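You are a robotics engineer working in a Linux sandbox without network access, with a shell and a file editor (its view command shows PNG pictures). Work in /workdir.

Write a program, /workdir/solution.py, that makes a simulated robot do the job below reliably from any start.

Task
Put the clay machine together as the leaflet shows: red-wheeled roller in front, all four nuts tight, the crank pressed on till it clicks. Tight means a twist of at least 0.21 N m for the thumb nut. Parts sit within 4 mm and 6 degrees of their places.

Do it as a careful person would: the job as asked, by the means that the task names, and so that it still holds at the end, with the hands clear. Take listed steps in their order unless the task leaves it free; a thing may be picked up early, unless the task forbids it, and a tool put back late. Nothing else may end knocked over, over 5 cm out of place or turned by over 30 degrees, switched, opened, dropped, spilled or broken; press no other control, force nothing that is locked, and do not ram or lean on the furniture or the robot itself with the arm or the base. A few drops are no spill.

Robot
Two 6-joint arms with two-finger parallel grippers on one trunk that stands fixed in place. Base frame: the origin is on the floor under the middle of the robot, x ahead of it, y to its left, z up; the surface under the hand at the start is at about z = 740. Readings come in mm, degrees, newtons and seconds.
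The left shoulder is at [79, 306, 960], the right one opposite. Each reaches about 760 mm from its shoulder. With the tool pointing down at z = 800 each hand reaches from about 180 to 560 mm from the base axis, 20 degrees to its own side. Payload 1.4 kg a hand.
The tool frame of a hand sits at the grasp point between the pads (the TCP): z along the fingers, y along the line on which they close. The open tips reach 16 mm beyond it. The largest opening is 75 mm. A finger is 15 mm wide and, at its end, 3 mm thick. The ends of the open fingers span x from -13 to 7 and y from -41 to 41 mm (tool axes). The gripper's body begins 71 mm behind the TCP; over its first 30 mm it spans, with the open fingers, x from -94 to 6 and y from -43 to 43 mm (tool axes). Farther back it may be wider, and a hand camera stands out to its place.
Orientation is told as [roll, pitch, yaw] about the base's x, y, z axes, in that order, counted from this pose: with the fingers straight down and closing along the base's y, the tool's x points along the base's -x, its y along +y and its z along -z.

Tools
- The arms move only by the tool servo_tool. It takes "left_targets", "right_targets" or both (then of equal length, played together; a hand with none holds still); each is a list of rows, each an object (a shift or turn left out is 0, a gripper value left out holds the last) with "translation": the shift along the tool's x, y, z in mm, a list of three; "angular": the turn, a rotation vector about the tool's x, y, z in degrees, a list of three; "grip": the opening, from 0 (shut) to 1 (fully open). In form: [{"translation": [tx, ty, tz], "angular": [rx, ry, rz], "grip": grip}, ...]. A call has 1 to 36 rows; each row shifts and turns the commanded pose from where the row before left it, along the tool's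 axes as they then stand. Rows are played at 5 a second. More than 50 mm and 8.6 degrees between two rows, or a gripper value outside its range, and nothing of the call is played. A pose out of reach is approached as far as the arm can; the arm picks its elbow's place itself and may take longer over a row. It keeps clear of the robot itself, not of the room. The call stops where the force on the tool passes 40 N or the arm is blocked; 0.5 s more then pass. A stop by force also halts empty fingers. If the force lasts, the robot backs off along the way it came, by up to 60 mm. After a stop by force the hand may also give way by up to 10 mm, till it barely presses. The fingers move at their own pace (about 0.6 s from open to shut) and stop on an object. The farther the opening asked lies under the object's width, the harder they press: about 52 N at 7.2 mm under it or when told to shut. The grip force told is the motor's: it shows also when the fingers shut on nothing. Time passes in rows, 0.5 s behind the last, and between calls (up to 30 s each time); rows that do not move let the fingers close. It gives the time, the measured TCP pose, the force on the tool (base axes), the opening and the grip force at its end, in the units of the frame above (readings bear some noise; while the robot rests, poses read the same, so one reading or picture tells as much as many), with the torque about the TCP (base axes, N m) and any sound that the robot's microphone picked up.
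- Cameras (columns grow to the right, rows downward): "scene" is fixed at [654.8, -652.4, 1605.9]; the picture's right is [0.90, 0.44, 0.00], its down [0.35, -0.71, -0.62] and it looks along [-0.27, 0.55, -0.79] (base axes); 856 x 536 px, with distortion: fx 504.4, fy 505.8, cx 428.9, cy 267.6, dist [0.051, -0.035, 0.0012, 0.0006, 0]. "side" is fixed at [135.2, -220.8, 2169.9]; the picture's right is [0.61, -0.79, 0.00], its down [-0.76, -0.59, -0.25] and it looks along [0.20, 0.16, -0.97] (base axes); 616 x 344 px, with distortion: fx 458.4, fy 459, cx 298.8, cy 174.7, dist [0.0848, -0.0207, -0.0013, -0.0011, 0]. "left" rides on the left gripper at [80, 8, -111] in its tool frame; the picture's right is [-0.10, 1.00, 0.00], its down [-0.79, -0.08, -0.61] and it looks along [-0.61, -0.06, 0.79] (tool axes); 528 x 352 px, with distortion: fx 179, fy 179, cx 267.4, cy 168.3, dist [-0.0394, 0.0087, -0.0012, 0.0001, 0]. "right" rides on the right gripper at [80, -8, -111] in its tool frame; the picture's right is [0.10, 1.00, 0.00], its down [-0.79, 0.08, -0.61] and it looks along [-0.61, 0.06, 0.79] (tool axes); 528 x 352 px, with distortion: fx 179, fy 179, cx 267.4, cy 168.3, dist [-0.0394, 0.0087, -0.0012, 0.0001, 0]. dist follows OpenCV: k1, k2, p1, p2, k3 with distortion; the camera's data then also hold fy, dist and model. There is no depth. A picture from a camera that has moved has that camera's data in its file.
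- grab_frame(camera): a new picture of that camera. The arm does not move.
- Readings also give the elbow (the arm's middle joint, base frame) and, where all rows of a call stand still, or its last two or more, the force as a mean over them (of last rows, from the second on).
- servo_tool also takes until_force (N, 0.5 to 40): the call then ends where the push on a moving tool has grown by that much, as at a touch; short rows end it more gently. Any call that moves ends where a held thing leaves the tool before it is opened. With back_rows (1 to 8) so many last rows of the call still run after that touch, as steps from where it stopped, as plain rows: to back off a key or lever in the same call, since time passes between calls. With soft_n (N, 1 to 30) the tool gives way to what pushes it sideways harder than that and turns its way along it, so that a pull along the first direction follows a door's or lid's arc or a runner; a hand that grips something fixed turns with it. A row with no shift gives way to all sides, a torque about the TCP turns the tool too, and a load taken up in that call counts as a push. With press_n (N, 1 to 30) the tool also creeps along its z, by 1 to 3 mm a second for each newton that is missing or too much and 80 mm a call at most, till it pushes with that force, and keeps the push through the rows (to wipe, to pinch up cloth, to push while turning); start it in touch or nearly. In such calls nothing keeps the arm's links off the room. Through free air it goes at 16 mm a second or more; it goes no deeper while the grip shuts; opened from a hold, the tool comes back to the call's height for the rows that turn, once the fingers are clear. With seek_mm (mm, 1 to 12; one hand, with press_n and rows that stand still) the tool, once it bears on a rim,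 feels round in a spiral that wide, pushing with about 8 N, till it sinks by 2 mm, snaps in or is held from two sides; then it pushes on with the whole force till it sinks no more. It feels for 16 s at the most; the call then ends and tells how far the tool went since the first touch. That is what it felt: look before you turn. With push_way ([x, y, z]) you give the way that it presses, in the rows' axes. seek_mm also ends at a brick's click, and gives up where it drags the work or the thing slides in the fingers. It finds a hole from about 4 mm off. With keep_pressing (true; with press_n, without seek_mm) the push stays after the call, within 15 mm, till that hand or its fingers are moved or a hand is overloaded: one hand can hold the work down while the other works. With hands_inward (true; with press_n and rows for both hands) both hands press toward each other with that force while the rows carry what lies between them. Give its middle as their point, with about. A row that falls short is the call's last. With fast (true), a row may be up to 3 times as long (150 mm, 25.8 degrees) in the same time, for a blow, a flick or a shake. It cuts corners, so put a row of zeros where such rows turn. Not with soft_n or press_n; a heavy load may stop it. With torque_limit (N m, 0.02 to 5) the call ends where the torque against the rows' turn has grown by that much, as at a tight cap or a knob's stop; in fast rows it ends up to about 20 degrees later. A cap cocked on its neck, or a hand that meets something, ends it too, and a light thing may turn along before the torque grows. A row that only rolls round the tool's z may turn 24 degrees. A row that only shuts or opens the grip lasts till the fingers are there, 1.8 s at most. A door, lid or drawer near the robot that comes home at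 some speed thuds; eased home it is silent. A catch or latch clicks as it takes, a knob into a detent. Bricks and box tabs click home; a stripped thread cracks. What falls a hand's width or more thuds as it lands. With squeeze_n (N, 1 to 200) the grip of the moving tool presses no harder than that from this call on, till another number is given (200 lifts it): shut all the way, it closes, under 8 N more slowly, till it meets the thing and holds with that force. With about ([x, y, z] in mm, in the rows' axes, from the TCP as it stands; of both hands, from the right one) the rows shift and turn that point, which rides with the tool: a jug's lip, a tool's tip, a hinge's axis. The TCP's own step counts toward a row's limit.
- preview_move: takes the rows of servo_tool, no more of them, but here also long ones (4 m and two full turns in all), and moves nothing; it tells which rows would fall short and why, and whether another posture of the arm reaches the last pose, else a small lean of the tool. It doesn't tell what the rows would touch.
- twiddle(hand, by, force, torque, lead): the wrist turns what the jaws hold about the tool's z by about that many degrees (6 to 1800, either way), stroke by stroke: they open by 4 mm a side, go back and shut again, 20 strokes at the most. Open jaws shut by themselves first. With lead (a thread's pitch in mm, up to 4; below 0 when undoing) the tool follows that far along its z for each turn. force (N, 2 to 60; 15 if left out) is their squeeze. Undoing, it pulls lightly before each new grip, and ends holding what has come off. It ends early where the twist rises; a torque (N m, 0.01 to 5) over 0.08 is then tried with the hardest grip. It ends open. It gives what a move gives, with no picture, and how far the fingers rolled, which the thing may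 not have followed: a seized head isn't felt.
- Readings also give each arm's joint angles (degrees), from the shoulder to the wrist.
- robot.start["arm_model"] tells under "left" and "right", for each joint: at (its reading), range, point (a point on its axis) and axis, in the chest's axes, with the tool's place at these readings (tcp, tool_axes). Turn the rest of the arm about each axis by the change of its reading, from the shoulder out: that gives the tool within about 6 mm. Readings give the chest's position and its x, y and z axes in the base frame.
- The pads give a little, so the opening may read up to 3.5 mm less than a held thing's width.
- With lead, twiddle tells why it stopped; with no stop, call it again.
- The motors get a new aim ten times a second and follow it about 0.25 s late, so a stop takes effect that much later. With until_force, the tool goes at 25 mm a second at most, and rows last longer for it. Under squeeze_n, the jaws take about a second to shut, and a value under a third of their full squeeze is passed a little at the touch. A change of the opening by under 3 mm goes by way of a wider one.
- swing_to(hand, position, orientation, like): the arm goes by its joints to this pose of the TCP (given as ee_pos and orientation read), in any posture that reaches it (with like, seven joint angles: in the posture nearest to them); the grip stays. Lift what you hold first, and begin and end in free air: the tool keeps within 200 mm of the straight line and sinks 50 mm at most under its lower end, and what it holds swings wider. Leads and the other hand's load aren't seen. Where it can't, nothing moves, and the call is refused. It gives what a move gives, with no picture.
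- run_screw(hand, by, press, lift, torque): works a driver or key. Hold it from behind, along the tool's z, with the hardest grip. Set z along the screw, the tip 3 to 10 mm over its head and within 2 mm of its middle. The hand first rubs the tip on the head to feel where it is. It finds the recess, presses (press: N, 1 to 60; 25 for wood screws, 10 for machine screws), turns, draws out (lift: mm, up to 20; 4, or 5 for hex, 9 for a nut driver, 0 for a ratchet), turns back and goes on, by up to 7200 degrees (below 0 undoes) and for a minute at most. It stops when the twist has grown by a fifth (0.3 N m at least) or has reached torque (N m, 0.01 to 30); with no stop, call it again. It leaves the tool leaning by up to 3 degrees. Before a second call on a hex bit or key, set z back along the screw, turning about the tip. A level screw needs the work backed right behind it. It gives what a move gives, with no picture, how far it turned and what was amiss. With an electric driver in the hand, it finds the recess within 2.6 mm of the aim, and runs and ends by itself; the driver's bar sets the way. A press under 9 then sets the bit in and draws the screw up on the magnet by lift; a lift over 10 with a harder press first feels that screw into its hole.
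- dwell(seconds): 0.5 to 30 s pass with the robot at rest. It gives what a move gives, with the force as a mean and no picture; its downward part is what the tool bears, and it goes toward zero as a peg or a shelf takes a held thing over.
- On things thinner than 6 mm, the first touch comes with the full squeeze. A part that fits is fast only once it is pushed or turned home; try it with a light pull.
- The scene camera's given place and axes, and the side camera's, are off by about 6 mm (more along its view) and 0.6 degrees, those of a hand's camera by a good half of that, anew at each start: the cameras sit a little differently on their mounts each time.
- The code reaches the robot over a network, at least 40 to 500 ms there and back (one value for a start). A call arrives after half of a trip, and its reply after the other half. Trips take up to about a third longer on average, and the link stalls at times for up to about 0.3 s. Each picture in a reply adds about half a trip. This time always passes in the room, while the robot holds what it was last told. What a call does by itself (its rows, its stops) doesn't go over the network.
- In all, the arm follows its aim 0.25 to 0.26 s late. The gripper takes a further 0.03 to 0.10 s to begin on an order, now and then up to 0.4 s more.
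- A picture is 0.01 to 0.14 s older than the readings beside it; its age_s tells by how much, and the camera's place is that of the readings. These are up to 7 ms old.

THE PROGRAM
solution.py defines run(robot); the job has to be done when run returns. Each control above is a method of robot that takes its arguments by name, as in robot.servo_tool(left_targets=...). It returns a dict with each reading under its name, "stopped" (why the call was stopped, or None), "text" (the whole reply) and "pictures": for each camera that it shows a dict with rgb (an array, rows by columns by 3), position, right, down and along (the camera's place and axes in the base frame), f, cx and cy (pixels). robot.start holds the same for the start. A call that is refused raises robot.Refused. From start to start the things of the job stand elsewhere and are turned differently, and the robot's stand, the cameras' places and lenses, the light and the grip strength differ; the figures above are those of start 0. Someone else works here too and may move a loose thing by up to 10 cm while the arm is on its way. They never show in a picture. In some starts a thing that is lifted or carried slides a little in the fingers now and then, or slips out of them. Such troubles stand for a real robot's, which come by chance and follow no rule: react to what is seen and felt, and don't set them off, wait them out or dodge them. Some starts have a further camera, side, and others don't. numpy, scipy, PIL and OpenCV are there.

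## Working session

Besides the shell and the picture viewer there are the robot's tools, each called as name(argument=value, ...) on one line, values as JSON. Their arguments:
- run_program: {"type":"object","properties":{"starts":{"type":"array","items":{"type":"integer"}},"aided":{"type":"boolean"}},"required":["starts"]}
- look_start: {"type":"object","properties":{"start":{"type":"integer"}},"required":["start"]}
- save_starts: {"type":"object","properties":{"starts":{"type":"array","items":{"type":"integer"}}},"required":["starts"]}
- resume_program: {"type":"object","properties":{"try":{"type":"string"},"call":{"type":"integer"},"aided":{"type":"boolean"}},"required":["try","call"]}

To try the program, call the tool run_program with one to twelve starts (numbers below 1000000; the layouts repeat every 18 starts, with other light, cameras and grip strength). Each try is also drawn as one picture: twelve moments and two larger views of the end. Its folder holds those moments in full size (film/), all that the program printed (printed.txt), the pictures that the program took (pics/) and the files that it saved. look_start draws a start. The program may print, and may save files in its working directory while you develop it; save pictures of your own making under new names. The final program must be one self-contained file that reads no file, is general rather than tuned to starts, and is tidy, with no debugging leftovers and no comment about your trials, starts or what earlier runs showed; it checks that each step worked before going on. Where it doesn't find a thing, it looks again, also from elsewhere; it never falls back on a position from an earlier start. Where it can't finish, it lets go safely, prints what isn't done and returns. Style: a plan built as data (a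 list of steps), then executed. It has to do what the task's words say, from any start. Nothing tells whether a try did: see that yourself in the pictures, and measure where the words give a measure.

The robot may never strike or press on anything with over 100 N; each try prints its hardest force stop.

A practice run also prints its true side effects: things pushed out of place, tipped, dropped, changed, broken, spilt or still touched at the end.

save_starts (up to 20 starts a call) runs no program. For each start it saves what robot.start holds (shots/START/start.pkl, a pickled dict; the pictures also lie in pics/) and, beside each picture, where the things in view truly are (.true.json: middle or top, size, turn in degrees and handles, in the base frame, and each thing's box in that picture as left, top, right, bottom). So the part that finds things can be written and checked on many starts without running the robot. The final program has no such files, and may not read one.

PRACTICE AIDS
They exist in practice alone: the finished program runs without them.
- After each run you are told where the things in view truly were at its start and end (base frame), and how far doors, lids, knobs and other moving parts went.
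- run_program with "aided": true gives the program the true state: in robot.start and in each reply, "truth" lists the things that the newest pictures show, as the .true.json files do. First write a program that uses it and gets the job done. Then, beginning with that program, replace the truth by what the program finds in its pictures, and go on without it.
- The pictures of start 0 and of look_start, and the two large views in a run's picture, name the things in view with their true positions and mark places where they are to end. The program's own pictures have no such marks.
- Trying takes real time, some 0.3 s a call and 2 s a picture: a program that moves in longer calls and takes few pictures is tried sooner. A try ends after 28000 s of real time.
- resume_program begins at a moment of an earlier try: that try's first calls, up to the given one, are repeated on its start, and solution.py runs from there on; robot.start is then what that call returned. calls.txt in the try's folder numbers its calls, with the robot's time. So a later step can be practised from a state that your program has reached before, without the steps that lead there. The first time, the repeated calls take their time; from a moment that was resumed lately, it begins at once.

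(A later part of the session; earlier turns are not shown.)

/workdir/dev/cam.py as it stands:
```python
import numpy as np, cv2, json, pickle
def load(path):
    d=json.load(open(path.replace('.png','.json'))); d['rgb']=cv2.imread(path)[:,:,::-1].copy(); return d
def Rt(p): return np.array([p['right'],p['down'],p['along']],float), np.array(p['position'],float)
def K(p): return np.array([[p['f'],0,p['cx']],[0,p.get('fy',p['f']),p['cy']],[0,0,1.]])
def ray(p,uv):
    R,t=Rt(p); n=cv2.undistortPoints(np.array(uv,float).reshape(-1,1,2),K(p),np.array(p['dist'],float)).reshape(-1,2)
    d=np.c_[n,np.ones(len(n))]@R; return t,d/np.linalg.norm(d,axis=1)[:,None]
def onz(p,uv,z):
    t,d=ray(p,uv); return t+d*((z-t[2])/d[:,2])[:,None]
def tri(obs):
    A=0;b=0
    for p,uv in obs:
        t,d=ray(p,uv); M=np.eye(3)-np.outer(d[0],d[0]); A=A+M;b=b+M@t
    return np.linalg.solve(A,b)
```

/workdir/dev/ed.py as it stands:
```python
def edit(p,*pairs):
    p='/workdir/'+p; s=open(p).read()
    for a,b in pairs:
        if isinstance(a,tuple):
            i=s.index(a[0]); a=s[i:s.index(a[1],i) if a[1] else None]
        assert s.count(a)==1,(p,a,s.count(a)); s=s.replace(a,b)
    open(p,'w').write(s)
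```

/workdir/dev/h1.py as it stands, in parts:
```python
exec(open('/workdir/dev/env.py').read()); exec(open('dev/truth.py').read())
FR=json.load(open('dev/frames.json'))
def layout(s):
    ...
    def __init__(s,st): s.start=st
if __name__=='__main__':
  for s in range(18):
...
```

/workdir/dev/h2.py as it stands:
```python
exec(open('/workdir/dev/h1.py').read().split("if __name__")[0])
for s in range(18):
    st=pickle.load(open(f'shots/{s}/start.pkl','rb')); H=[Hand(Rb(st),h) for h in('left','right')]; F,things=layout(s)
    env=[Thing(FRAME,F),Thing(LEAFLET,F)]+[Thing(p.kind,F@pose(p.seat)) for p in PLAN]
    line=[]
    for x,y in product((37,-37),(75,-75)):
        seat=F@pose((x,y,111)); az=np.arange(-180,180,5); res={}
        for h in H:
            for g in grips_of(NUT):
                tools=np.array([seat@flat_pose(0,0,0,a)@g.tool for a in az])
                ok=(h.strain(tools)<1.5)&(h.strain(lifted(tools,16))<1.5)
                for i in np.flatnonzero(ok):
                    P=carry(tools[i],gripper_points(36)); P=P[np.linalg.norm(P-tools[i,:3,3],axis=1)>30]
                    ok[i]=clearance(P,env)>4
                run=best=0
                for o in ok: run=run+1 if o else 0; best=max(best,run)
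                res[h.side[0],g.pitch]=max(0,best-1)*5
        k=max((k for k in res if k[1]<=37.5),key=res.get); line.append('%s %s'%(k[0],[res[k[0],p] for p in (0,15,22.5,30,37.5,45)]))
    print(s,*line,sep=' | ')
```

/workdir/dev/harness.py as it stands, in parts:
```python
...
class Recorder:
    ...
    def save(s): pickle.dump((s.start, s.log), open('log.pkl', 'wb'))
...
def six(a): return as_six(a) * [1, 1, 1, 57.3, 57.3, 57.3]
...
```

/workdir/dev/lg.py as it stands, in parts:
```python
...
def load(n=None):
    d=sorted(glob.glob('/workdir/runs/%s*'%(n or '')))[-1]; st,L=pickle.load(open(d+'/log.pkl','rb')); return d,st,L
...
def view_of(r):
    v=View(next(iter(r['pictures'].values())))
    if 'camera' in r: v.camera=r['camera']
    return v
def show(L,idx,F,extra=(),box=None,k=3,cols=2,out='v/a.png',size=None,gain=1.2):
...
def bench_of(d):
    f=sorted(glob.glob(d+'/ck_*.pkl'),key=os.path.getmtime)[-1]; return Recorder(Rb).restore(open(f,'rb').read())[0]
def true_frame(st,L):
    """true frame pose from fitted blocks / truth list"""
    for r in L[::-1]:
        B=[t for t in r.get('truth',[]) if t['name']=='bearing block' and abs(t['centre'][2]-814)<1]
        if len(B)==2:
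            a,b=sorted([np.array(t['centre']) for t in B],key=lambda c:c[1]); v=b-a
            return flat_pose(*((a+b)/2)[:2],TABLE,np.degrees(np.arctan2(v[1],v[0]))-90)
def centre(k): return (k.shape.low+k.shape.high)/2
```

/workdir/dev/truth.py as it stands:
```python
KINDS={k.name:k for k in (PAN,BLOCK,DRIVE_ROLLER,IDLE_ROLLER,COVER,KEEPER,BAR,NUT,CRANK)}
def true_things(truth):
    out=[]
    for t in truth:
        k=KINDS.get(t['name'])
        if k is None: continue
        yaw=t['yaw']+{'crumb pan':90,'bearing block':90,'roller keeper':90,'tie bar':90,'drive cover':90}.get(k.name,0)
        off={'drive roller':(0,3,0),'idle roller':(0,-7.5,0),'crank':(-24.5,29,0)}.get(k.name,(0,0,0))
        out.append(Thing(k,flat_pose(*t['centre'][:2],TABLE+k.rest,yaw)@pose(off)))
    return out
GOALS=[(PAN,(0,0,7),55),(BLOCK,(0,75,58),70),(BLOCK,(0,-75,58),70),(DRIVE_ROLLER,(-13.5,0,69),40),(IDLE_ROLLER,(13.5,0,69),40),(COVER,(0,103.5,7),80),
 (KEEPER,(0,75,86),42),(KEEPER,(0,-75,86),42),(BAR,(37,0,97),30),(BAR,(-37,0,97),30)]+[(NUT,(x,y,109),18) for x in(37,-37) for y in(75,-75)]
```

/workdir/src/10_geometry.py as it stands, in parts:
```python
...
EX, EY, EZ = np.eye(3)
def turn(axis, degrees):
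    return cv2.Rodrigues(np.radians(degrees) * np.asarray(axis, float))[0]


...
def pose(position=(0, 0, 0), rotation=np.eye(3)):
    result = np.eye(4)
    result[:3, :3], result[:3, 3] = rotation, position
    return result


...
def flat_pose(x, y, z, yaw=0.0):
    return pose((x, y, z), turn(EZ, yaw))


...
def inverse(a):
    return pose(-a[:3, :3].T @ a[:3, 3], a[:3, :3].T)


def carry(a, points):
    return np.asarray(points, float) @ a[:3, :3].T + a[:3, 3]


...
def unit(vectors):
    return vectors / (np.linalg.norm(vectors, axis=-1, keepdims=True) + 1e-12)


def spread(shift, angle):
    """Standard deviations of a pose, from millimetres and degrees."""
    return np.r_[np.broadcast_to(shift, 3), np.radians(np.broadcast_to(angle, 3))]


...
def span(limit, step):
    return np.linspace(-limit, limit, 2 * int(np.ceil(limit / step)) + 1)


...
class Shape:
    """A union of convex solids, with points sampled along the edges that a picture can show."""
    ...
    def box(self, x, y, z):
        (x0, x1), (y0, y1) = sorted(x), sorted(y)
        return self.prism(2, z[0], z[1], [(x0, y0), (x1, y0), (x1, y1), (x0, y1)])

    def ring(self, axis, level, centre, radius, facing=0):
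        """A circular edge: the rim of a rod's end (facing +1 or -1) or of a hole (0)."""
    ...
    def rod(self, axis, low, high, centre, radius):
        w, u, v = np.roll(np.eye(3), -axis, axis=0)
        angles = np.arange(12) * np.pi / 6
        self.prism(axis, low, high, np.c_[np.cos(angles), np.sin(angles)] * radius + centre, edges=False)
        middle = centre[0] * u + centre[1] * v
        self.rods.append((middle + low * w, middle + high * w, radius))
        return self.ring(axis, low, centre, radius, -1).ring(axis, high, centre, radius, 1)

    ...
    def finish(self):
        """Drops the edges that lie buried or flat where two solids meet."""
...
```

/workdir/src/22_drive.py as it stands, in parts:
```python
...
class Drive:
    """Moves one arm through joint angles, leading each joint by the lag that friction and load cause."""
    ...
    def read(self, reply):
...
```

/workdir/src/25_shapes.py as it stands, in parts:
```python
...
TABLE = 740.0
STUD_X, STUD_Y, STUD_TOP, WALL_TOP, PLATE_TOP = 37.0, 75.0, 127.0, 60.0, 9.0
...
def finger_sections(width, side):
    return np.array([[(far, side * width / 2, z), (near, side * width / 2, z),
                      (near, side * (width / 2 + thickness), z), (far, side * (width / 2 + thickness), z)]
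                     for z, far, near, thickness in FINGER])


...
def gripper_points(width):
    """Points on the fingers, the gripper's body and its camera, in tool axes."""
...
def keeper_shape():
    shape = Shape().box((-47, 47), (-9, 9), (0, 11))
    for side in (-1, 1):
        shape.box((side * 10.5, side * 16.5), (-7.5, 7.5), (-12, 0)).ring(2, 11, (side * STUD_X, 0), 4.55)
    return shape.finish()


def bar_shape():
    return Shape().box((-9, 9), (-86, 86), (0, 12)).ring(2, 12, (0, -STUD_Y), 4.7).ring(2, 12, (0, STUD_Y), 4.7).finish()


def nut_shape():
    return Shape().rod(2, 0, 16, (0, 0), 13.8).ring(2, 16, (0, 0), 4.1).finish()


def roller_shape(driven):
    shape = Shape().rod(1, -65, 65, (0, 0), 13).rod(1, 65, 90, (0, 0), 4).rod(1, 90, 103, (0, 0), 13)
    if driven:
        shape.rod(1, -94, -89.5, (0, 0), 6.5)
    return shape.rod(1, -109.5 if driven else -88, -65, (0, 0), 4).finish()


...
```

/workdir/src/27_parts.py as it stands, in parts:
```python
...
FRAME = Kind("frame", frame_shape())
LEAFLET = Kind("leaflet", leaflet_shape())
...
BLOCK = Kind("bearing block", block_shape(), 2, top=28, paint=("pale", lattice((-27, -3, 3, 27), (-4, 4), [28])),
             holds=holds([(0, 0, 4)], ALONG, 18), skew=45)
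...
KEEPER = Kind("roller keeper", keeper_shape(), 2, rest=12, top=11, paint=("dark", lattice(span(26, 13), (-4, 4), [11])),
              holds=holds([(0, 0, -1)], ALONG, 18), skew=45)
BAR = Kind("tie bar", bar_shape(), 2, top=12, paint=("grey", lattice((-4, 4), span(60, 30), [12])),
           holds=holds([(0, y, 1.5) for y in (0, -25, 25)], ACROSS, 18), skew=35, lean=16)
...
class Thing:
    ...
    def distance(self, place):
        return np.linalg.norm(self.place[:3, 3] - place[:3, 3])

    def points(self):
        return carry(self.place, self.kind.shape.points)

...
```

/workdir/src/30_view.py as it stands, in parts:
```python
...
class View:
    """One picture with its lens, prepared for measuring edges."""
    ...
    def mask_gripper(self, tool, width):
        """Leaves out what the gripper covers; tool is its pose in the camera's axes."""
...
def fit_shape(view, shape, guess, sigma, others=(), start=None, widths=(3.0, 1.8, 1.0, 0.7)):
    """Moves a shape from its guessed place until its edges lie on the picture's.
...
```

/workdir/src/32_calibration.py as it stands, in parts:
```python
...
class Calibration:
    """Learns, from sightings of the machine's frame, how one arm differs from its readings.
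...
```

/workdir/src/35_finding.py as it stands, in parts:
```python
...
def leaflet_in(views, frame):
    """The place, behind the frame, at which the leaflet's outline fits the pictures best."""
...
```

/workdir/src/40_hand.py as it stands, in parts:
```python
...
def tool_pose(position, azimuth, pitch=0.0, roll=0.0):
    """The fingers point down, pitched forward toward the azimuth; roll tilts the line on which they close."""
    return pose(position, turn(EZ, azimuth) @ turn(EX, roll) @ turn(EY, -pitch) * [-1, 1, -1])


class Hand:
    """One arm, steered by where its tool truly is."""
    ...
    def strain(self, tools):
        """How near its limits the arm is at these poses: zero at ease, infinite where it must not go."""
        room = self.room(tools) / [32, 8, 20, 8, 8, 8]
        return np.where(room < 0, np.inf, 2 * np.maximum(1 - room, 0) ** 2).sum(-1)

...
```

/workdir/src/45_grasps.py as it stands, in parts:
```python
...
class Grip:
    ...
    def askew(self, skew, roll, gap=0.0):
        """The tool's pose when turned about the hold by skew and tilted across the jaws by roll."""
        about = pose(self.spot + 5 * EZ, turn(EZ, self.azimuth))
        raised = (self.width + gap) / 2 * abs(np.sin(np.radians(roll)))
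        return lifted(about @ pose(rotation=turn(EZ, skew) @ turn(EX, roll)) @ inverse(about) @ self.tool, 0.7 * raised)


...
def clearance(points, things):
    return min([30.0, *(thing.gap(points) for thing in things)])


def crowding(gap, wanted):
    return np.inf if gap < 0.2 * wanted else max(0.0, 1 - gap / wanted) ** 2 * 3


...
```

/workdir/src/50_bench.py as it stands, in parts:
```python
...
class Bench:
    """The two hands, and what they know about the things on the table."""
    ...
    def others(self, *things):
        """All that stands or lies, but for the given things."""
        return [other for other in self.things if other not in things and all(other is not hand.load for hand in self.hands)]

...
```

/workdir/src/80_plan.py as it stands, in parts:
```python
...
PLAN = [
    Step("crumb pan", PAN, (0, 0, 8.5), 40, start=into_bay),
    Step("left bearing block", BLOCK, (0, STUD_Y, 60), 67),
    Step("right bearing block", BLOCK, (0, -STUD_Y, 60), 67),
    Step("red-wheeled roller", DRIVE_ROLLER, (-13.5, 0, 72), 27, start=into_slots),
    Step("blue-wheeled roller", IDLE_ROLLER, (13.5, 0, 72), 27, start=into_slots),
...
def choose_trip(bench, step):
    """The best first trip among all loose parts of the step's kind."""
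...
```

View /workdir/v/a.png

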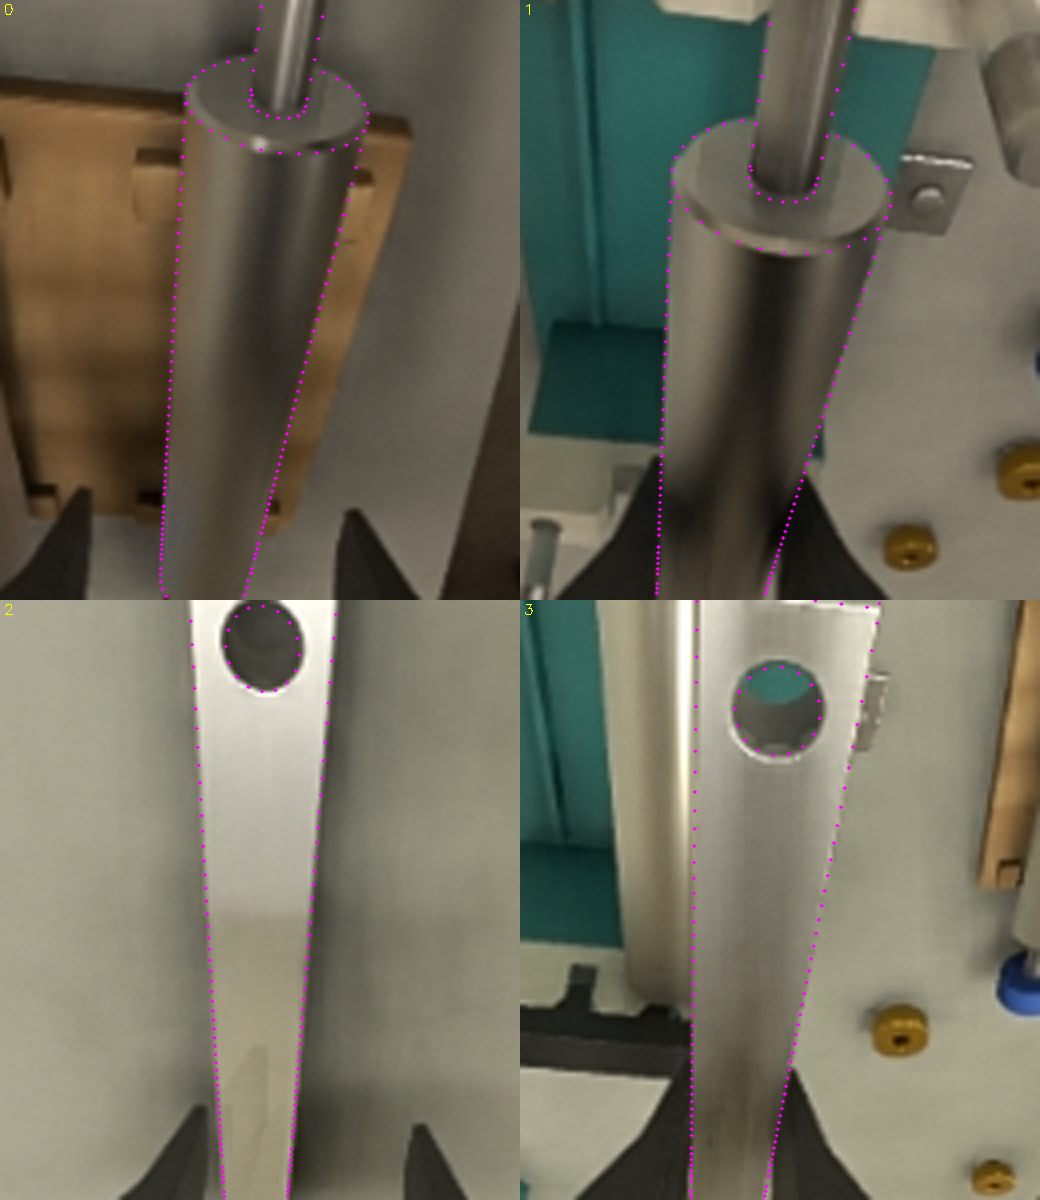

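```bash
cd /workdir && cat > dev/q2.py <<'E'
exec(open('/workdir/dev/lg.py').read())
d,st,L=load('026_start13'); F=bench_of(d).frame.place; T=true_frame(st,L)
show(L,[177],F,box=(130,0,400,200),k=4,cols=1)
E
python dev/q2.py
```

```text
(no output)
```

View /workdir/v/a.png

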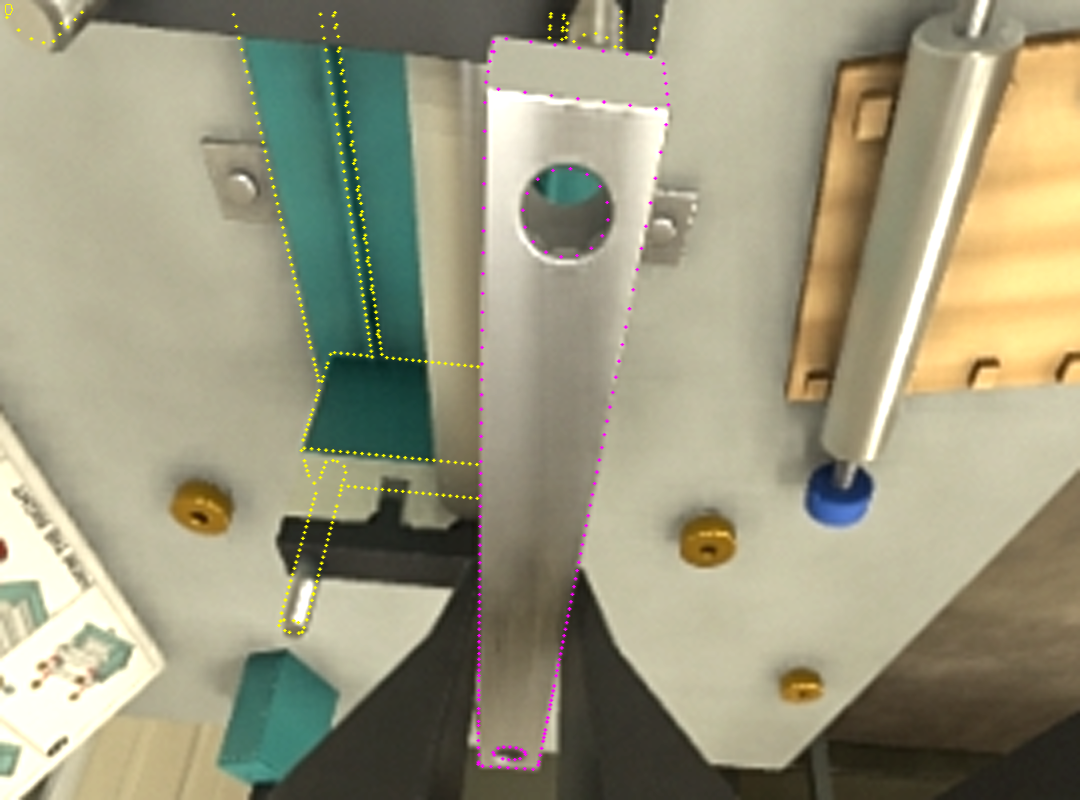

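```bash
cd /workdir && cat >> src/10_geometry.py <<'E'


class Assembly:
    """Several shapes, each at its own place, that are seen as one."""

    def __init__(self, members):
        self.members = [(shape, place, inverse(place)) for shape, place in members]

    def hides(self, eye, points, margin=-0.25):
        return np.any([shape.hides(carry(back, eye), carry(back, points), margin) for shape, _, back in self.members], 0)

    def contours(self, eye):
        found = [(place, *shape.contours(carry(back, eye))) for shape, place, back in self.members]
        return (np.vstack([carry(place, points) for place, points, _ in found]),
                np.vstack([tangents @ place[:3, :3].T for place, _, tangents in found]))
E
cat > dev/q6.py <<'E'
# refit the machine (true part places) in logged pictures -> better camera poses; store samples for shape tuning
exec(open('/workdir/dev/lg.py').read())
def true_pose(t,T):
    k=KINDS[t['name']]; th=true_things([t])[0]; P=th.place.copy(); P[2,3]=t['centre'][2]-centre(k)[2]; return Thing(k,inverse(T)@P)
S=[]
for d in sorted(glob.glob('runs/%s*'%sys.argv[1])):
    st,L=pickle.load(open(d+'/log.pkl','rb')); F=bench_of(d).frame.place; T=true_frame(st,L); known={}
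    for r in L:
        if r['call']!='grab_frame' or 'camera' not in r or r['frame'][1]<100 or not('load' in r or 'paint' in r): continue
        name=r['load'][0] if 'load' in r else r['part'][0]; k=KINDS[name]
        v=view_of(r); cam=inverse(F)@r['camera']; h=r['args']['camera']; w=[x[h+'_width'] for x in L[:r['n']] if h+'_width' in x][-1]; v.mask_gripper(r['mount'],w)
        P=r['mount']@r['load'][3] if 'load' in r else inverse(r['camera'])@r['part'][3]
        true=[true_pose(t,T) for t in r['truth'] if t['name'] in KINDS]
        me=min([t for t in true if t.kind is k],key=lambda t:t.distance(cam@P),default=None)
        if me is None or me.distance(cam@P)>8: continue
        mem=[(FRAME.shape,np.eye(4))]; scr=[(k.shape,P)]
        for t in true:
            if t is me: continue
            if t.kind in(BLOCK,KEEPER,BAR) and t.place[2,3]>50:
                x,y,z=t.place[:3,3]; mem.append((t.kind.shape,pose((0,np.sign(y)*75,60 if t.kind is BLOCK else 88) if t.kind is not BAR else (np.sign(x)*37,0,99.5))))
            elif t.distance(np.eye(4))<200: scr.append((t.kind.shape,inverse(cam)@t.place))
        f=fit_shape(v,Assembly(mem),inverse(cam),spread(2.5,.5),scr)
        c2=inverse(f.place); e1=carry(cam@P,centre(k))-carry(me.place,centre(k)); e2=carry(c2@P,centre(k))-carry(me.place,centre(k))
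        fw=unit((me.place[:3,3]-cam[:3,3])*[1,1,0]); A=np.array([fw,np.cross(EZ,fw),EZ])
        S.append(dict(run=d,n=r['n'],name=name,held='load' in r,cam=c2,P=P,true=me.place,e1=A@e1,e2=A@e2,A=A,w=w,mount=r['mount'],pic=next(iter(r['pictures'].values())),count=f.count,members=len(mem)))
pickle.dump(S,open('dev/samples.pkl','wb'))
for name in KINDS:
  for held in (0,1):
    s=[x for x in S if x['name']==name and x['held']==held]
    if s: print(name,'held' if held else 'lying',len(s),'old',np.median([x['e1'] for x in s],0),np.std([x['e1'] for x in s],0),'new',np.median([x['e2'] for x in s],0),np.std([x['e2'] for x in s],0))
E
python dev/q6.py 026
```

```text
bearing block lying 19 old [ 0.92 -0.24  0.7 ] [1.4  0.99 0.78] new [1.59 0.21 0.82] [1.16 1.13 1.31]
bearing block held 16 old [0.79 0.28 0.4 ] [1.12 0.88 0.59] new [ 0.37 -0.09  0.49] [1.25 0.94 1.06]
drive roller lying 12 old [ 3.96 -1.09 -2.24] [1.37 0.84 0.76] new [ 5.22 -1.55 -3.71] [1.99 1.3  0.88]
drive roller held 6 old [ 4.29 -0.42 -1.05] [1.51 0.55 0.8 ] new [ 2.99 -0.13 -1.47] [1.32 0.52 0.76]
roller keeper lying 16 old [ 0.86 -0.31 -0.63] [0.96 0.43 0.56] new [ 1.39 -0.89 -1.85] [1.11 1.09 1.6 ]
roller keeper held 22 old [1.41 0.02 0.39] [1.5  0.87 0.88] new [ 1.4   0.3  -0.38] [1.52 0.63 0.89]
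tie bar lying 3 old [ 0.74 -0.3   0.1 ] [0.13 0.09 0.1 ] new [ 2.12 -0.17 -0.26] [1.27 0.6  0.69]
tie bar held 13 old [ 1.52  0.27 -0.48] [1.21 0.73 0.56] new [ 0.68  0.1  -2.61] [0.49 0.48 0.93]
thumb nut lying 4 old [ 1.41  0.24 -0.32] [0.42 0.65 0.34] new [ 1.63 -0.7  -1.71] [0.29 0.89 0.38]
thumb nut held 11 old [ 2.33 -0.16 -0.77] [3.01 0.69 2.04] new [ 2.48  0.05 -2.54] [2.41 0.79 1.98]
crank lying 4 old [0.97 0.91 0.09] [1.98 1.43 0.42] new [ 1.83  2.19 -0.91] [2.66 1.79 1.3 ]
```

```bash
cd /workdir && sed -i 's/cam=c2,/cam=cam,cam2=c2,/' dev/q6.py && python dev/q6.py 026 >/dev/null && cat > dev/q7.py <<'E'
exec(open('/workdir/dev/lg.py').read())
S=pickle.load(open('dev/samples.pkl','rb'))
def roller(e): 
    s=Shape().rod(1,-65+e,65-e,(0,0),13-e).rod(1,65,90,(0,0),4-e/2).rod(1,90,103,(0,0),13-e).rod(1,-94,-89.5,(0,0),6.5-e/2); return s.rod(1,-109.5,-65,(0,0),4-e/2).finish()
def keeper(e):
    s=Shape().box((-47+e,47-e),(-9+e,9-e),(0,11))
    for side in(-1,1): s.box((side*10.5,side*16.5),(-7.5,7.5),(-12,0)).ring(2,11,(side*STUD_X,0),4.55)
    return s.finish()
def bar(e): return Shape().box((-9+e,9-e),(-86+e,86-e),(0,12)).ring(2,12,(0,-STUD_Y),4.7).ring(2,12,(0,STUD_Y),4.7).finish()
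def nut(e): return Shape().rod(2,0,16,(0,0),13.8-e).ring(2,16,(0,0),4.1).finish()
for name,f in (('drive roller',roller),('roller keeper',keeper),('tie bar',bar),('thumb nut',nut)):
  for held in(0,1):
    s=[x for x in S if x['name']==name and x['held']==held]; V=[]
    for x in s: v=View(x['pic']); v.mask_gripper(x['mount'],x['w']); V.append(v)
    for e in (0,.2,.4):
        sh=f(e); E=[];sc=[]
        for x,v in zip(s,V):
            ft=fit_shape(v,sh,x['P'],spread([6,6,6],[.5,.5,2]),widths=(2,1.5,1,.7,.7)); c=centre(KINDS[name]); E.append(x['A']@(carry(x['cam']@ft.place,c)-carry(x['true'],c))); sc.append(ft.score)
        print(name,held,len(s),e,np.median(E,0),np.std(E,0),np.round(np.mean(sc),3))
E
python dev/q7.py
```

```text
drive roller 0 12 0 [ 4.48 -1.1  -2.97] [1.58 0.83 1.06] 0.653
drive roller 0 12 0.2 [ 3.43 -1.1  -1.89] [1.37 0.83 1.03] 0.658
drive roller 0 12 0.4 [ 2.38 -1.11 -0.48] [1.29 0.85 1.08] 0.656
drive roller 1 6 0 [ 4.33 -0.43 -1.08] [1.52 0.58 0.79] 0.627
drive roller 1 6 0.2 [ 3.22 -0.43 -0.17] [1.17 0.59 0.82] 0.628
drive roller 1 6 0.4 [ 2.39 -0.41  0.49] [0.76 0.58 0.77] 0.625
roller keeper 0 16 0 [ 1.07 -0.13 -0.72] [1.27 0.43 0.66] 0.692
roller keeper 0 16 0.2 [ 0.19 -0.12  0.4 ] [1.26 0.43 0.63] 0.693
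roller keeper 0 16 0.4 [-0.76 -0.15  1.48] [1.31 0.43 0.69] 0.679
roller keeper 1 22 0 [1.36 0.03 0.36] [1.94 0.89 0.93] 0.683
roller keeper 1 22 0.2 [0.1  0.05 0.97] [1.91 0.91 0.88] 0.681
roller keeper 1 22 0.4 [-1.77 -0.02  1.71] [1.71 1.   1.03] 0.67
tie bar 0 3 0 [ 0.87 -0.3   0.12] [0.03 0.09 0.11] 0.665
tie bar 0 3 0.2 [-0.34 -0.37  1.63] [1.14 0.14 0.48] 0.661
tie bar 0 3 0.4 [-1.11 -0.49  3.99] [2.29 0.22 0.87] 0.646
tie bar 1 13 0 [ 1.69  0.24 -0.06] [1.04 0.72 0.31] 0.627
tie bar 1 13 0.2 [1.3  0.3  0.55] [1.12 0.73 0.38] 0.627
tie bar 1 13 0.4 [0.59 0.3  1.2 ] [1.17 0.74 0.38] 0.61
thumb nut 0 4 0 [ 2.5   0.23 -1.18] [0.48 0.67 0.69] 0.63
thumb nut 0 4 0.2 [1.04 0.21 0.36] [0.48 0.67 0.92] 0.627
thumb nut 0 4 0.4 [-0.44  0.21  1.92] [0.39 0.66 1.1 ] 0.619
thumb nut 1 11 0 [ 4.2  -0.09 -1.66] [3.28 0.69 2.27] 0.537
thumb nut 1 11 0.2 [ 4.77 -0.08 -2.08] [3.05 0.7  2.08] 0.534
thumb nut 1 11 0.4 [ 4.08 -0.01 -1.49] [3.02 0.68 1.98] 0.531
```

```bash
cd /workdir && cat > /tmp/e.py <<'E'
exec(open('/workdir/dev/ed.py').read())
edit('src/25_shapes.py',
('shape = Shape().box((-47, 47), (-9, 9), (0, 11))','shape = Shape().box((-46.9, 46.9), (-8.85, 8.85), (0, 11))'),
('    return Shape().box((-9, 9), (-86, 86), (0, 12)).ring(2, 12, (0, -STUD_Y), 4.7).ring(2, 12, (0, STUD_Y), 4.7).finish()',
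 '    shape = Shape().box((-8.9, 8.9), (-86, 86), (0, 12))\n    return shape.ring(2, 12, (0, -STUD_Y), 4.7).ring(2, 12, (0, STUD_Y), 4.7).finish()'),
('rod(2, 0, 16, (0, 0), 13.8)','rod(2, 0, 16, (0, 0), 13.6)'),
('Shape().rod(1, -65, 65, (0, 0), 13).rod(1, 65, 90, (0, 0), 4).rod(1, 90, 103, (0, 0), 13)','Shape().rod(1, -64.5, 64.5, (0, 0), 12.55).rod(1, 64.5, 90, (0, 0), 3.8).rod(1, 90, 103, (0, 0), 12.7)'),
('shape.rod(1, -94, -89.5, (0, 0), 6.5)','shape.rod(1, -94, -89.5, (0, 0), 6.3)'),
('-88, -65, (0, 0), 4)','-88, -64.5, (0, 0), 3.8)'))
E
python /tmp/e.py; cat > dev/p4.py <<'E'
# offline planner test on all layouts
exec(open('/workdir/dev/lg.py').read())
FR=json.load(open('dev/frames.json'))
def stub(n,rng=None):
    st=pickle.load(open('shots/%d/start.pkl'%n,'rb')); T={}
    for f in glob.glob('shots/%d/pics/*.true.json'%n):
        j=json.load(open(f)); j=j if isinstance(j,list) else j['things']
        for t in j: T[t['name'],tuple(t['centre'])]=t
    class R: start=st
    b=Bench.__new__(Bench); b.robot=Recorder(type('R',(),dict(start=st,Refused=None))); b.hands=[]
    for side in('left','right'):
        h=Hand.__new__(Hand); h.side=side; h.drive=Drive(b.robot,side); h.linkage=h.drive.linkage; h.calibration=Calibration(h.linkage,pose((500,0,TABLE))); h.load=None
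        if rng is not None: h.calibration.values=h.calibration.USUAL+rng.normal(size=30)*h.calibration.SPREAD*np.r_[[.4]*6,[.7]*24]
        b.hands.append(h)
    f=FR[str(n)] if isinstance(FR,dict) else FR[n]
    F=flat_pose(403,460,TABLE,45) if n==3 else flat_pose(510 if f[0]<535 else 560,round((f[1]+10)/50)*50-10,TABLE)
    b.frame=Thing(FRAME,F,True); lf=[t for t in T.values() if t['name']=='leaflet'][0]
    b.things=[b.frame,Thing(LEAFLET,flat_pose(*lf['centre'][:2],TABLE,lf['yaw']+90),True)]+true_things(T.values()); b.phantoms=[]
    b.hands=[h for h in b.hands if h.distance(F[:3,3])<760]
    b.ground=ConvexHull(np.vstack([t.points()[:,:2] for t in b.things if t.kind is not LEAFLET]))
    return b
if __name__=='__main__':
  for n in map(int,sys.argv[2:]):
    b=stub(n,np.random.default_rng(int(sys.argv[1])+n) if int(sys.argv[1]) else None); out=[]; t0=time.time()
    for s in PLAN:
        txt=''
        for k in range(4):
            try: trip=choose_trip(b,s)
            except Setback as e:
                ts=[t for t in b.things if t.kind is s.kind and not t.fitted]; txt+=' FAIL%s'%[tuple(six(t.place)[[0,1,5]].round().astype(int).tolist()) for t in ts]
                if ts: ts[0].place=b.frame.place@pose(s.seat); ts[0].fitted=True
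                break
            txt+=' %s%.1f'%(trip.hand.side[0],trip.cost)
            if trip.spot is None: trip.thing.place=b.frame.place@pose(s.seat); trip.thing.fitted=True; break
            trip.thing.place=trip.spot
        if 'FAIL' in txt or k>0 or trip.cost>3: out.append(s.name.replace('roller keeper','keeper').replace('bearing ','')+txt)
    print(n,'t%.0f'%(time.time()-t0),'; '.join(out),flush=True)
E
cat dev/frames.json | head -c 200; echo; python - <<'E'
import json;print(str(json.load(open('/workdir/shots/0/pics/000_scene.true.json')))[:300])
import pickle;print(pickle.load(open('/workdir/shots/0/start.pkl','rb'))['arm_model']['left']['range'])
E
(python dev/p4.py 0 0 1 2 3 4 5 6 7 8 > /tmp/a.txt 2>&1 & python dev/p4.py 0 9 10 11 12 13 14 15 16 17 > /tmp/b.txt 2>&1; wait; cat /tmp/a.txt /tmp/b.txt)
```

```text
{"0": [554.0, -117.0, 0.4], "1": [570.0, -118.0, 0.6], "2": [510.0, -11.0, -0.0], "3": [399.0, 455.0, 44.8], "4": [512.0, 54.0, 0.1], "5": [579.0, -2.0, -0.7], "6": [503.0, -112.0, -0.1], "7": [507.0,
{'time_s': 0.0, 'things': [{'name': 'crumb pan', 'centre': [394.0, -412.0, 750.0], 'size': [125.0, 55.0, 20.0], 'yaw': -83.0, 'tilt': 0, 'foot_top_z': [740.0, 760.0], 'box': [321, 380, 380, 459]}, {'name': 'bearing block', 'centre': [362.0, 270.0, 754.0], 'size': [18.0, 94.0, 28.0], 'yaw': -31.0, 't
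[[-148.0, 173.0], [-88.0, 118.0], [0.0, 0.0], [2.0, 175.0], [-88.0, 88.0], [2.0, 178.0], [-118.0, 118.0]]
Traceback (most recent call last):
  File "/workdir/dev/p4.py", line 24, in <module>
    b=stub(n,np.random.default_rng(int(sys.argv[1])+n) if int(sys.argv[1]) else None); out=[]; t0=time.time()
  File "/workdir/dev/p4.py", line 17, in stub
    b.frame=Thing(FRAME,F,True); lf=[t for t in T.values() if t['name']=='leaflet'][0]
                                    ~~~~~~~~~~~~~~~~~~~~~~~~~~~~~~~~~~~~~~~~~~~~~~~^^^
IndexError: list index out of range
Traceback (most recent call last):
  File "/workdir/dev/p4.py", line 24, in <module>
    b=stub(n,np.random.default_rng(int(sys.argv[1])+n) if int(sys.argv[1]) else None); out=[]; t0=time.time()
  File "/workdir/dev/p4.py", line 17, in stub
    b.frame=Thing(FRAME,F,True); lf=[t for t in T.values() if t['name']=='leaflet'][0]
                                    ~~~~~~~~~~~~~~~~~~~~~~~~~~~~~~~~~~~~~~~~~~~~~~~^^^
IndexError: list index out of range
```

```bash
cd /workdir && python - <<'E'
import json,glob,pickle
for n in (0,3,9):
    print({t['name'] for f in glob.glob('/workdir/shots/%d/pics/*.true.json'%n) for t in json.load(open(f))['things']})
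st,L=pickle.load(open('runs/026_start9/log.pkl','rb'))
print({t['name']:(t['centre'],t['yaw'],t['size']) for r in [st]+L for t in r.get('truth',[]) if not any(k in t['name'] for k in('nut','roller','bar','block','pan','cover','crank'))})
E
grep -n "leaf" dev/h1.py dev/h2.py dev/leaf.py | head -8 | cut -c1-260
```

```text
{'roller keeper', 'drive roller', 'roller rest', 'crank', 'crumb pan', 'tie bar', 'thumb nut', 'bearing block', 'drive cover', 'idle roller'}
{'roller keeper', 'drive roller', 'roller rest', 'crank', 'crumb pan', 'tie bar', 'thumb nut', 'bearing block', 'drive cover', 'idle roller'}
{'roller keeper', 'drive roller', 'roller rest', 'crank', 'crumb pan', 'tie bar', 'thumb nut', 'bearing block', 'drive cover', 'idle roller'}
{'leaflet': ([845.0, -234.0, 873.0], -89.0, [420.0, 193.0, 265.0])}
dev/leaf.py:43:cv2.imwrite('v/leaf.png',o[:,:,::-1])
```

```bash
cd /workdir && cat > /tmp/e.py <<'E'
exec(open('/workdir/dev/ed.py').read())
edit('dev/p4.py',("lf=[t for t in T.values() if t['name']=='leaflet'][0]","\n    cf='/tmp/leaf%d.npy'%n\n    if not os.path.exists(cf): np.save(cf,leaflet_in([View(p) for k,p in st['pictures'].items() if k in('scene','side')],F))"),
("flat_pose(*lf['centre'][:2],TABLE,lf['yaw']+90)","np.load(cf)@pose((-8,0,0))"))
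E
python /tmp/e.py; (python dev/p4.py 0 0 1 2 3 4 5 6 7 8 > /tmp/a.txt 2>&1 & python dev/p4.py 0 9 10 11 12 13 14 15 16 17 > /tmp/b.txt 2>&1; wait; cat /tmp/a.txt /tmp/b.txt)
```

```text
0 t51 drive cover l5.2 r1.9; left keeper r4.9; right keeper l7.8 r0.3; rear tie bar r3.8; front right nut l4.0 r0.3
1 t50 left block l3.8; right block l4.3 r0.4; right keeper l4.9 r0.2; rear tie bar r3.6; front right nut l3.8 r0.3; crank r3.0
2 t31 right keeper r11.8 r0.1
3 t10 
4 t24 crank r3.3
5 t50 right block l5.2 r1.5; drive cover l9.8 l0.6; right keeper l4.1 r0.5; rear tie bar r5.5
6 t33 right block l4.9 r0.3; left keeper l3.1; right keeper r3.9; crank r3.0
7 t23 right keeper l3.2
8 t36 right block r3.6; drive cover l4.6 r1.9; right keeper l5.0 r0.3; rear tie bar r3.7
9 t53 right block l4.0 r0.4; drive cover l4.7 r1.2; left keeper r4.9; right keeper FAIL[(675, -115, -130)]; rear tie bar r3.3
10 t30 right keeper l7.1 r0.2; front tie bar r4.1
11 t45 rear tie bar r4.1 l0.6
12 t53 right block l4.6 r0.7; drive cover l3.4 l0.5; right keeper l4.4 r0.5; rear tie bar r5.6; rear right nut l4.5 r1.0
13 t36 right block l5.5 r0.6
14 t39 right block l7.6 r0.5; front right nut l4.0
15 t23 right keeper r4.2
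16 t18 right keeper l5.3
17 t34 right keeper l4.6 r0.3; rear tie bar r4.9
```

```bash
cd /workdir && cat > dev/q8.py <<'E'
exec(open('/workdir/dev/lg.py').read())
for d in sorted(glob.glob('runs/%s*'%sys.argv[1])):
    st,L=pickle.load(open(d+'/log.pkl','rb')); known=[]
    for r in [dict(st,n=0,tag='')]+L:
        cur=[t for t in r.get('truth',[]) if t['name'] in KINDS]
        for t in cur:
            same=[k for k in known if k['name']==t['name']]
            if any(np.linalg.norm(np.subtract(k['centre'],t['centre']))<15 for k in same): continue
            gone=[k for k in same if not any(np.linalg.norm(np.subtract(k['centre'],c['centre']))<15 for c in cur if c['name']==k['name'])]
            if len(same)>=KINDS[t['name']].count and gone:
                k=min(gone,key=lambda k:np.linalg.norm(np.subtract(k['centre'],t['centre'])))
                if abs(k['centre'][2]-t['centre'][2])<2 and t['centre'][2]<795 and t['centre'][2]<740+KINDS[t['name']].rest+centre(KINDS[t['name']])[2]+2: print(d,r['n'],r['tag'],t['name'],k['centre'],k['yaw'],'->',t['centre'],t['yaw'],round(np.linalg.norm(np.subtract(k['centre'],t['centre']))))
                known.remove(k)
            known.append(t)
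E
python dev/q8.py 02[0-6]
```

```text
runs/020_start16 139 take roller keeper roller keeper [622.0, 191.0, 752.0] -20.0 -> [573.0, 278.0, 752.0] -30.0 100
runs/021_start16 139 take roller keeper roller keeper [622.0, 191.0, 752.0] -20.0 -> [573.0, 278.0, 752.0] -30.0 100
runs/023_start16 139 take roller keeper roller keeper [622.0, 191.0, 752.0] -20.0 -> [573.0, 278.0, 752.0] -30.0 100
runs/026_start0 128 take roller keeper roller keeper [441.0, 33.0, 752.0] -150.0 -> [397.0, 75.0, 752.0] -149.0 61
runs/026_start0 158 take crank crank [609.0, -342.0, 750.0] -29.0 -> [592.0, -338.0, 750.0] -64.0 17
runs/026_start5 49 take bearing block bearing block [521.0, 402.0, 754.0] 66.0 -> [577.0, 412.0, 754.0] 69.0 57
runs/026_start9 62 take bearing block bearing block [539.0, 269.0, 754.0] 99.0 -> [458.0, 232.0, 754.0] 99.0 89
runs/026_start9 86 take bearing block thumb nut [474.0, 204.0, 748.0] -55.0 -> [467.0, 187.0, 748.0] -63.0 18
```

```bash
cd /workdir && cat > dev/p5.py <<'E'
__name__='x'
exec(open('/workdir/dev/p4.py').read().replace("if __name__=='__main__':","if 0:"))
b=stub(9)
for s in PLAN[:7]:
    t=min([t for t in b.things if t.kind is s.kind and not t.fitted],key=lambda t:t.place[0,3]); t.place=b.frame.place@pose(s.seat); t.fitted=True
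th=[t for t in b.things if t.kind is KEEPER and not t.fitted][0]; print(six(th.place),six(b.things[1].place)); oth=b.others(th)
res=[]
for h in b.hands:
  for x,az,pitch in product((-36,-18,0,18,36),(0,180),np.arange(-15,61,7.5)):
    tool=tool_pose((0,0,0),az,pitch); spot=np.array([x,0,-1.]); drop=-carry(tool,np.vstack(finger_sections(0,1)))[:,2].min(); tool[:3,3]=spot+drop*EZ-.15*pitch*turn(EZ,az)[:,0]
    g=Grip(tool,spot,az,pitch,18); tl=list(product(span(54,9),span(40,4))); T=th.place@np.array([g.askew(*t) for t in tl]); st=h.strain(T)
    for i in np.flatnonzero(st<3):
        p=carry(T[i],gripper_points(50)); c=min(clearance(p,oth),p[:,2].min()-TABLE+8)
        if c>3: res.append((st[i]+(tl[i][0]/22)**2+(tl[i][1]/9)**2+crowding(c,12),h.side,x,az,pitch,tl[i],round(st[i],1),round(c)))
for r in sorted(res)[:12]: print(np.round(r[0],1),*r[1:5],np.round(r[5]),*r[6:])
E
python dev/p5.py; cat > dev/q2.py <<'E'
exec(open('/workdir/dev/lg.py').read())
d,st,L=load('026_start0')
for r in L[150:172]: print(r['n'],r['call'][:5],r.get('right_ee_pos'),r.get('right_orientation'),r.get('right_width'),r.get('miss',''),six(r['part'][3]) if 'part' in r else '',[(t['centre'],t['yaw']) for t in r['truth'] if t['name']=='crank'],r.get('stopped'))
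E
python dev/q2.py | head -14
```

```text
[ 675.   -115.    752.     -0.     -0.   -130.01] [ 856.2  -220.74  740.      0.      0.      1.01]
3.6 right 36 180 37.5 [-36.   0.] 0.0 5
3.8 right 36 180 37.5 [-36.   4.] 0.0 5
4.2 right 36 180 30.0 [-27.  -4.] 0.9 3
4.5 right 36 180 37.5 [-36.   8.] 0.0 5
4.5 right 0 180 52.5 [ 27. -12.] 0.7 7
4.9 right 36 180 30.0 [-36.   0.] 1.1 5
5.0 right 36 180 37.5 [-45.   8.] 0.0 11
5.0 right 36 180 37.5 [-45.   4.] 0.0 7
5.5 right -18 180 52.5 [ 27. -16.] 0.7 10
5.6 right 36 180 37.5 [-36.  12.] 0.0 4
5.7 right -36 180 52.5 [ 18. -12.] 1.7 4
5.7 right -36 180 52.5 [ 18. -16.] 0.3 3
151 grab_ None None None  [ 549.18 -182.25  828.16    0.24   -0.04    0.08] [([609.0, -342.0, 750.0], -29.0)] None
152 servo [615.0, -334.4, 835.2] [0.1, -24.8, -30.8] 21.7   [([609.0, -342.0, 750.0], -29.0)] None
153 grab_ None None None  [ 593.02 -301.16  751.35   -0.43   -0.21  -29.84] [([609.0, -342.0, 750.0], -29.0)] None
154 servo [612.6, -335.1, 786.4] [-1.6, -22.2, -27.8] 21.7   [([609.0, -342.0, 750.0], -29.0)] None
155 grab_ None None None  [ 593.4  -300.76  750.64   -0.1    -0.2   -29.46] [([609.0, -342.0, 750.0], -29.0)] None
156 servo [611.7, -335.5, 759.2] [-1.8, -22.2, -27.1] 21.7 [0.66 0.27 1.22]  [([609.0, -342.0, 750.0], -29.0)] None
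157 servo [610.9, -335.6, 758.8] [-1.9, -22.1, -27.1] 4.4   [([609.0, -342.0, 750.0], -29.0)] None
158 servo [614.1, -336.0, 805.8] [-1.7, -22.5, -27.2] 0.1   [([592.0, -338.0, 750.0], -64.0)] stopped in row 9 (right hand): the held thing left the tool; the commanded pose is now the measured one
159 servo [614.1, -336.0, 805.8] [-1.7, -22.5, -27.2] 0.1   [([592.0, -338.0, 750.0], -64.0)] None
160 servo [227.5, -467.6, 1015.7] [0.0, -16.6, -45.3] 0.1   [([592.0, -338.0, 750.0], -64.0)] None
161 grab_ None None None   [([592.0, -338.0, 750.0], -64.0)] None
162 grab_ None None None   [([592.0, -338.0, 750.0], -64.0)] None
163 servo [592.9, -331.2, 830.0] [4.5, -16.6, -63.0] 22.0   [([592.0, -338.0, 750.0], -64.0)] None
164 grab_ None None None  [ 599.8  -299.94  751.02   -0.14   -0.19  -63.92] [([592.0, -338.0, 750.0], -64.0)] None
```

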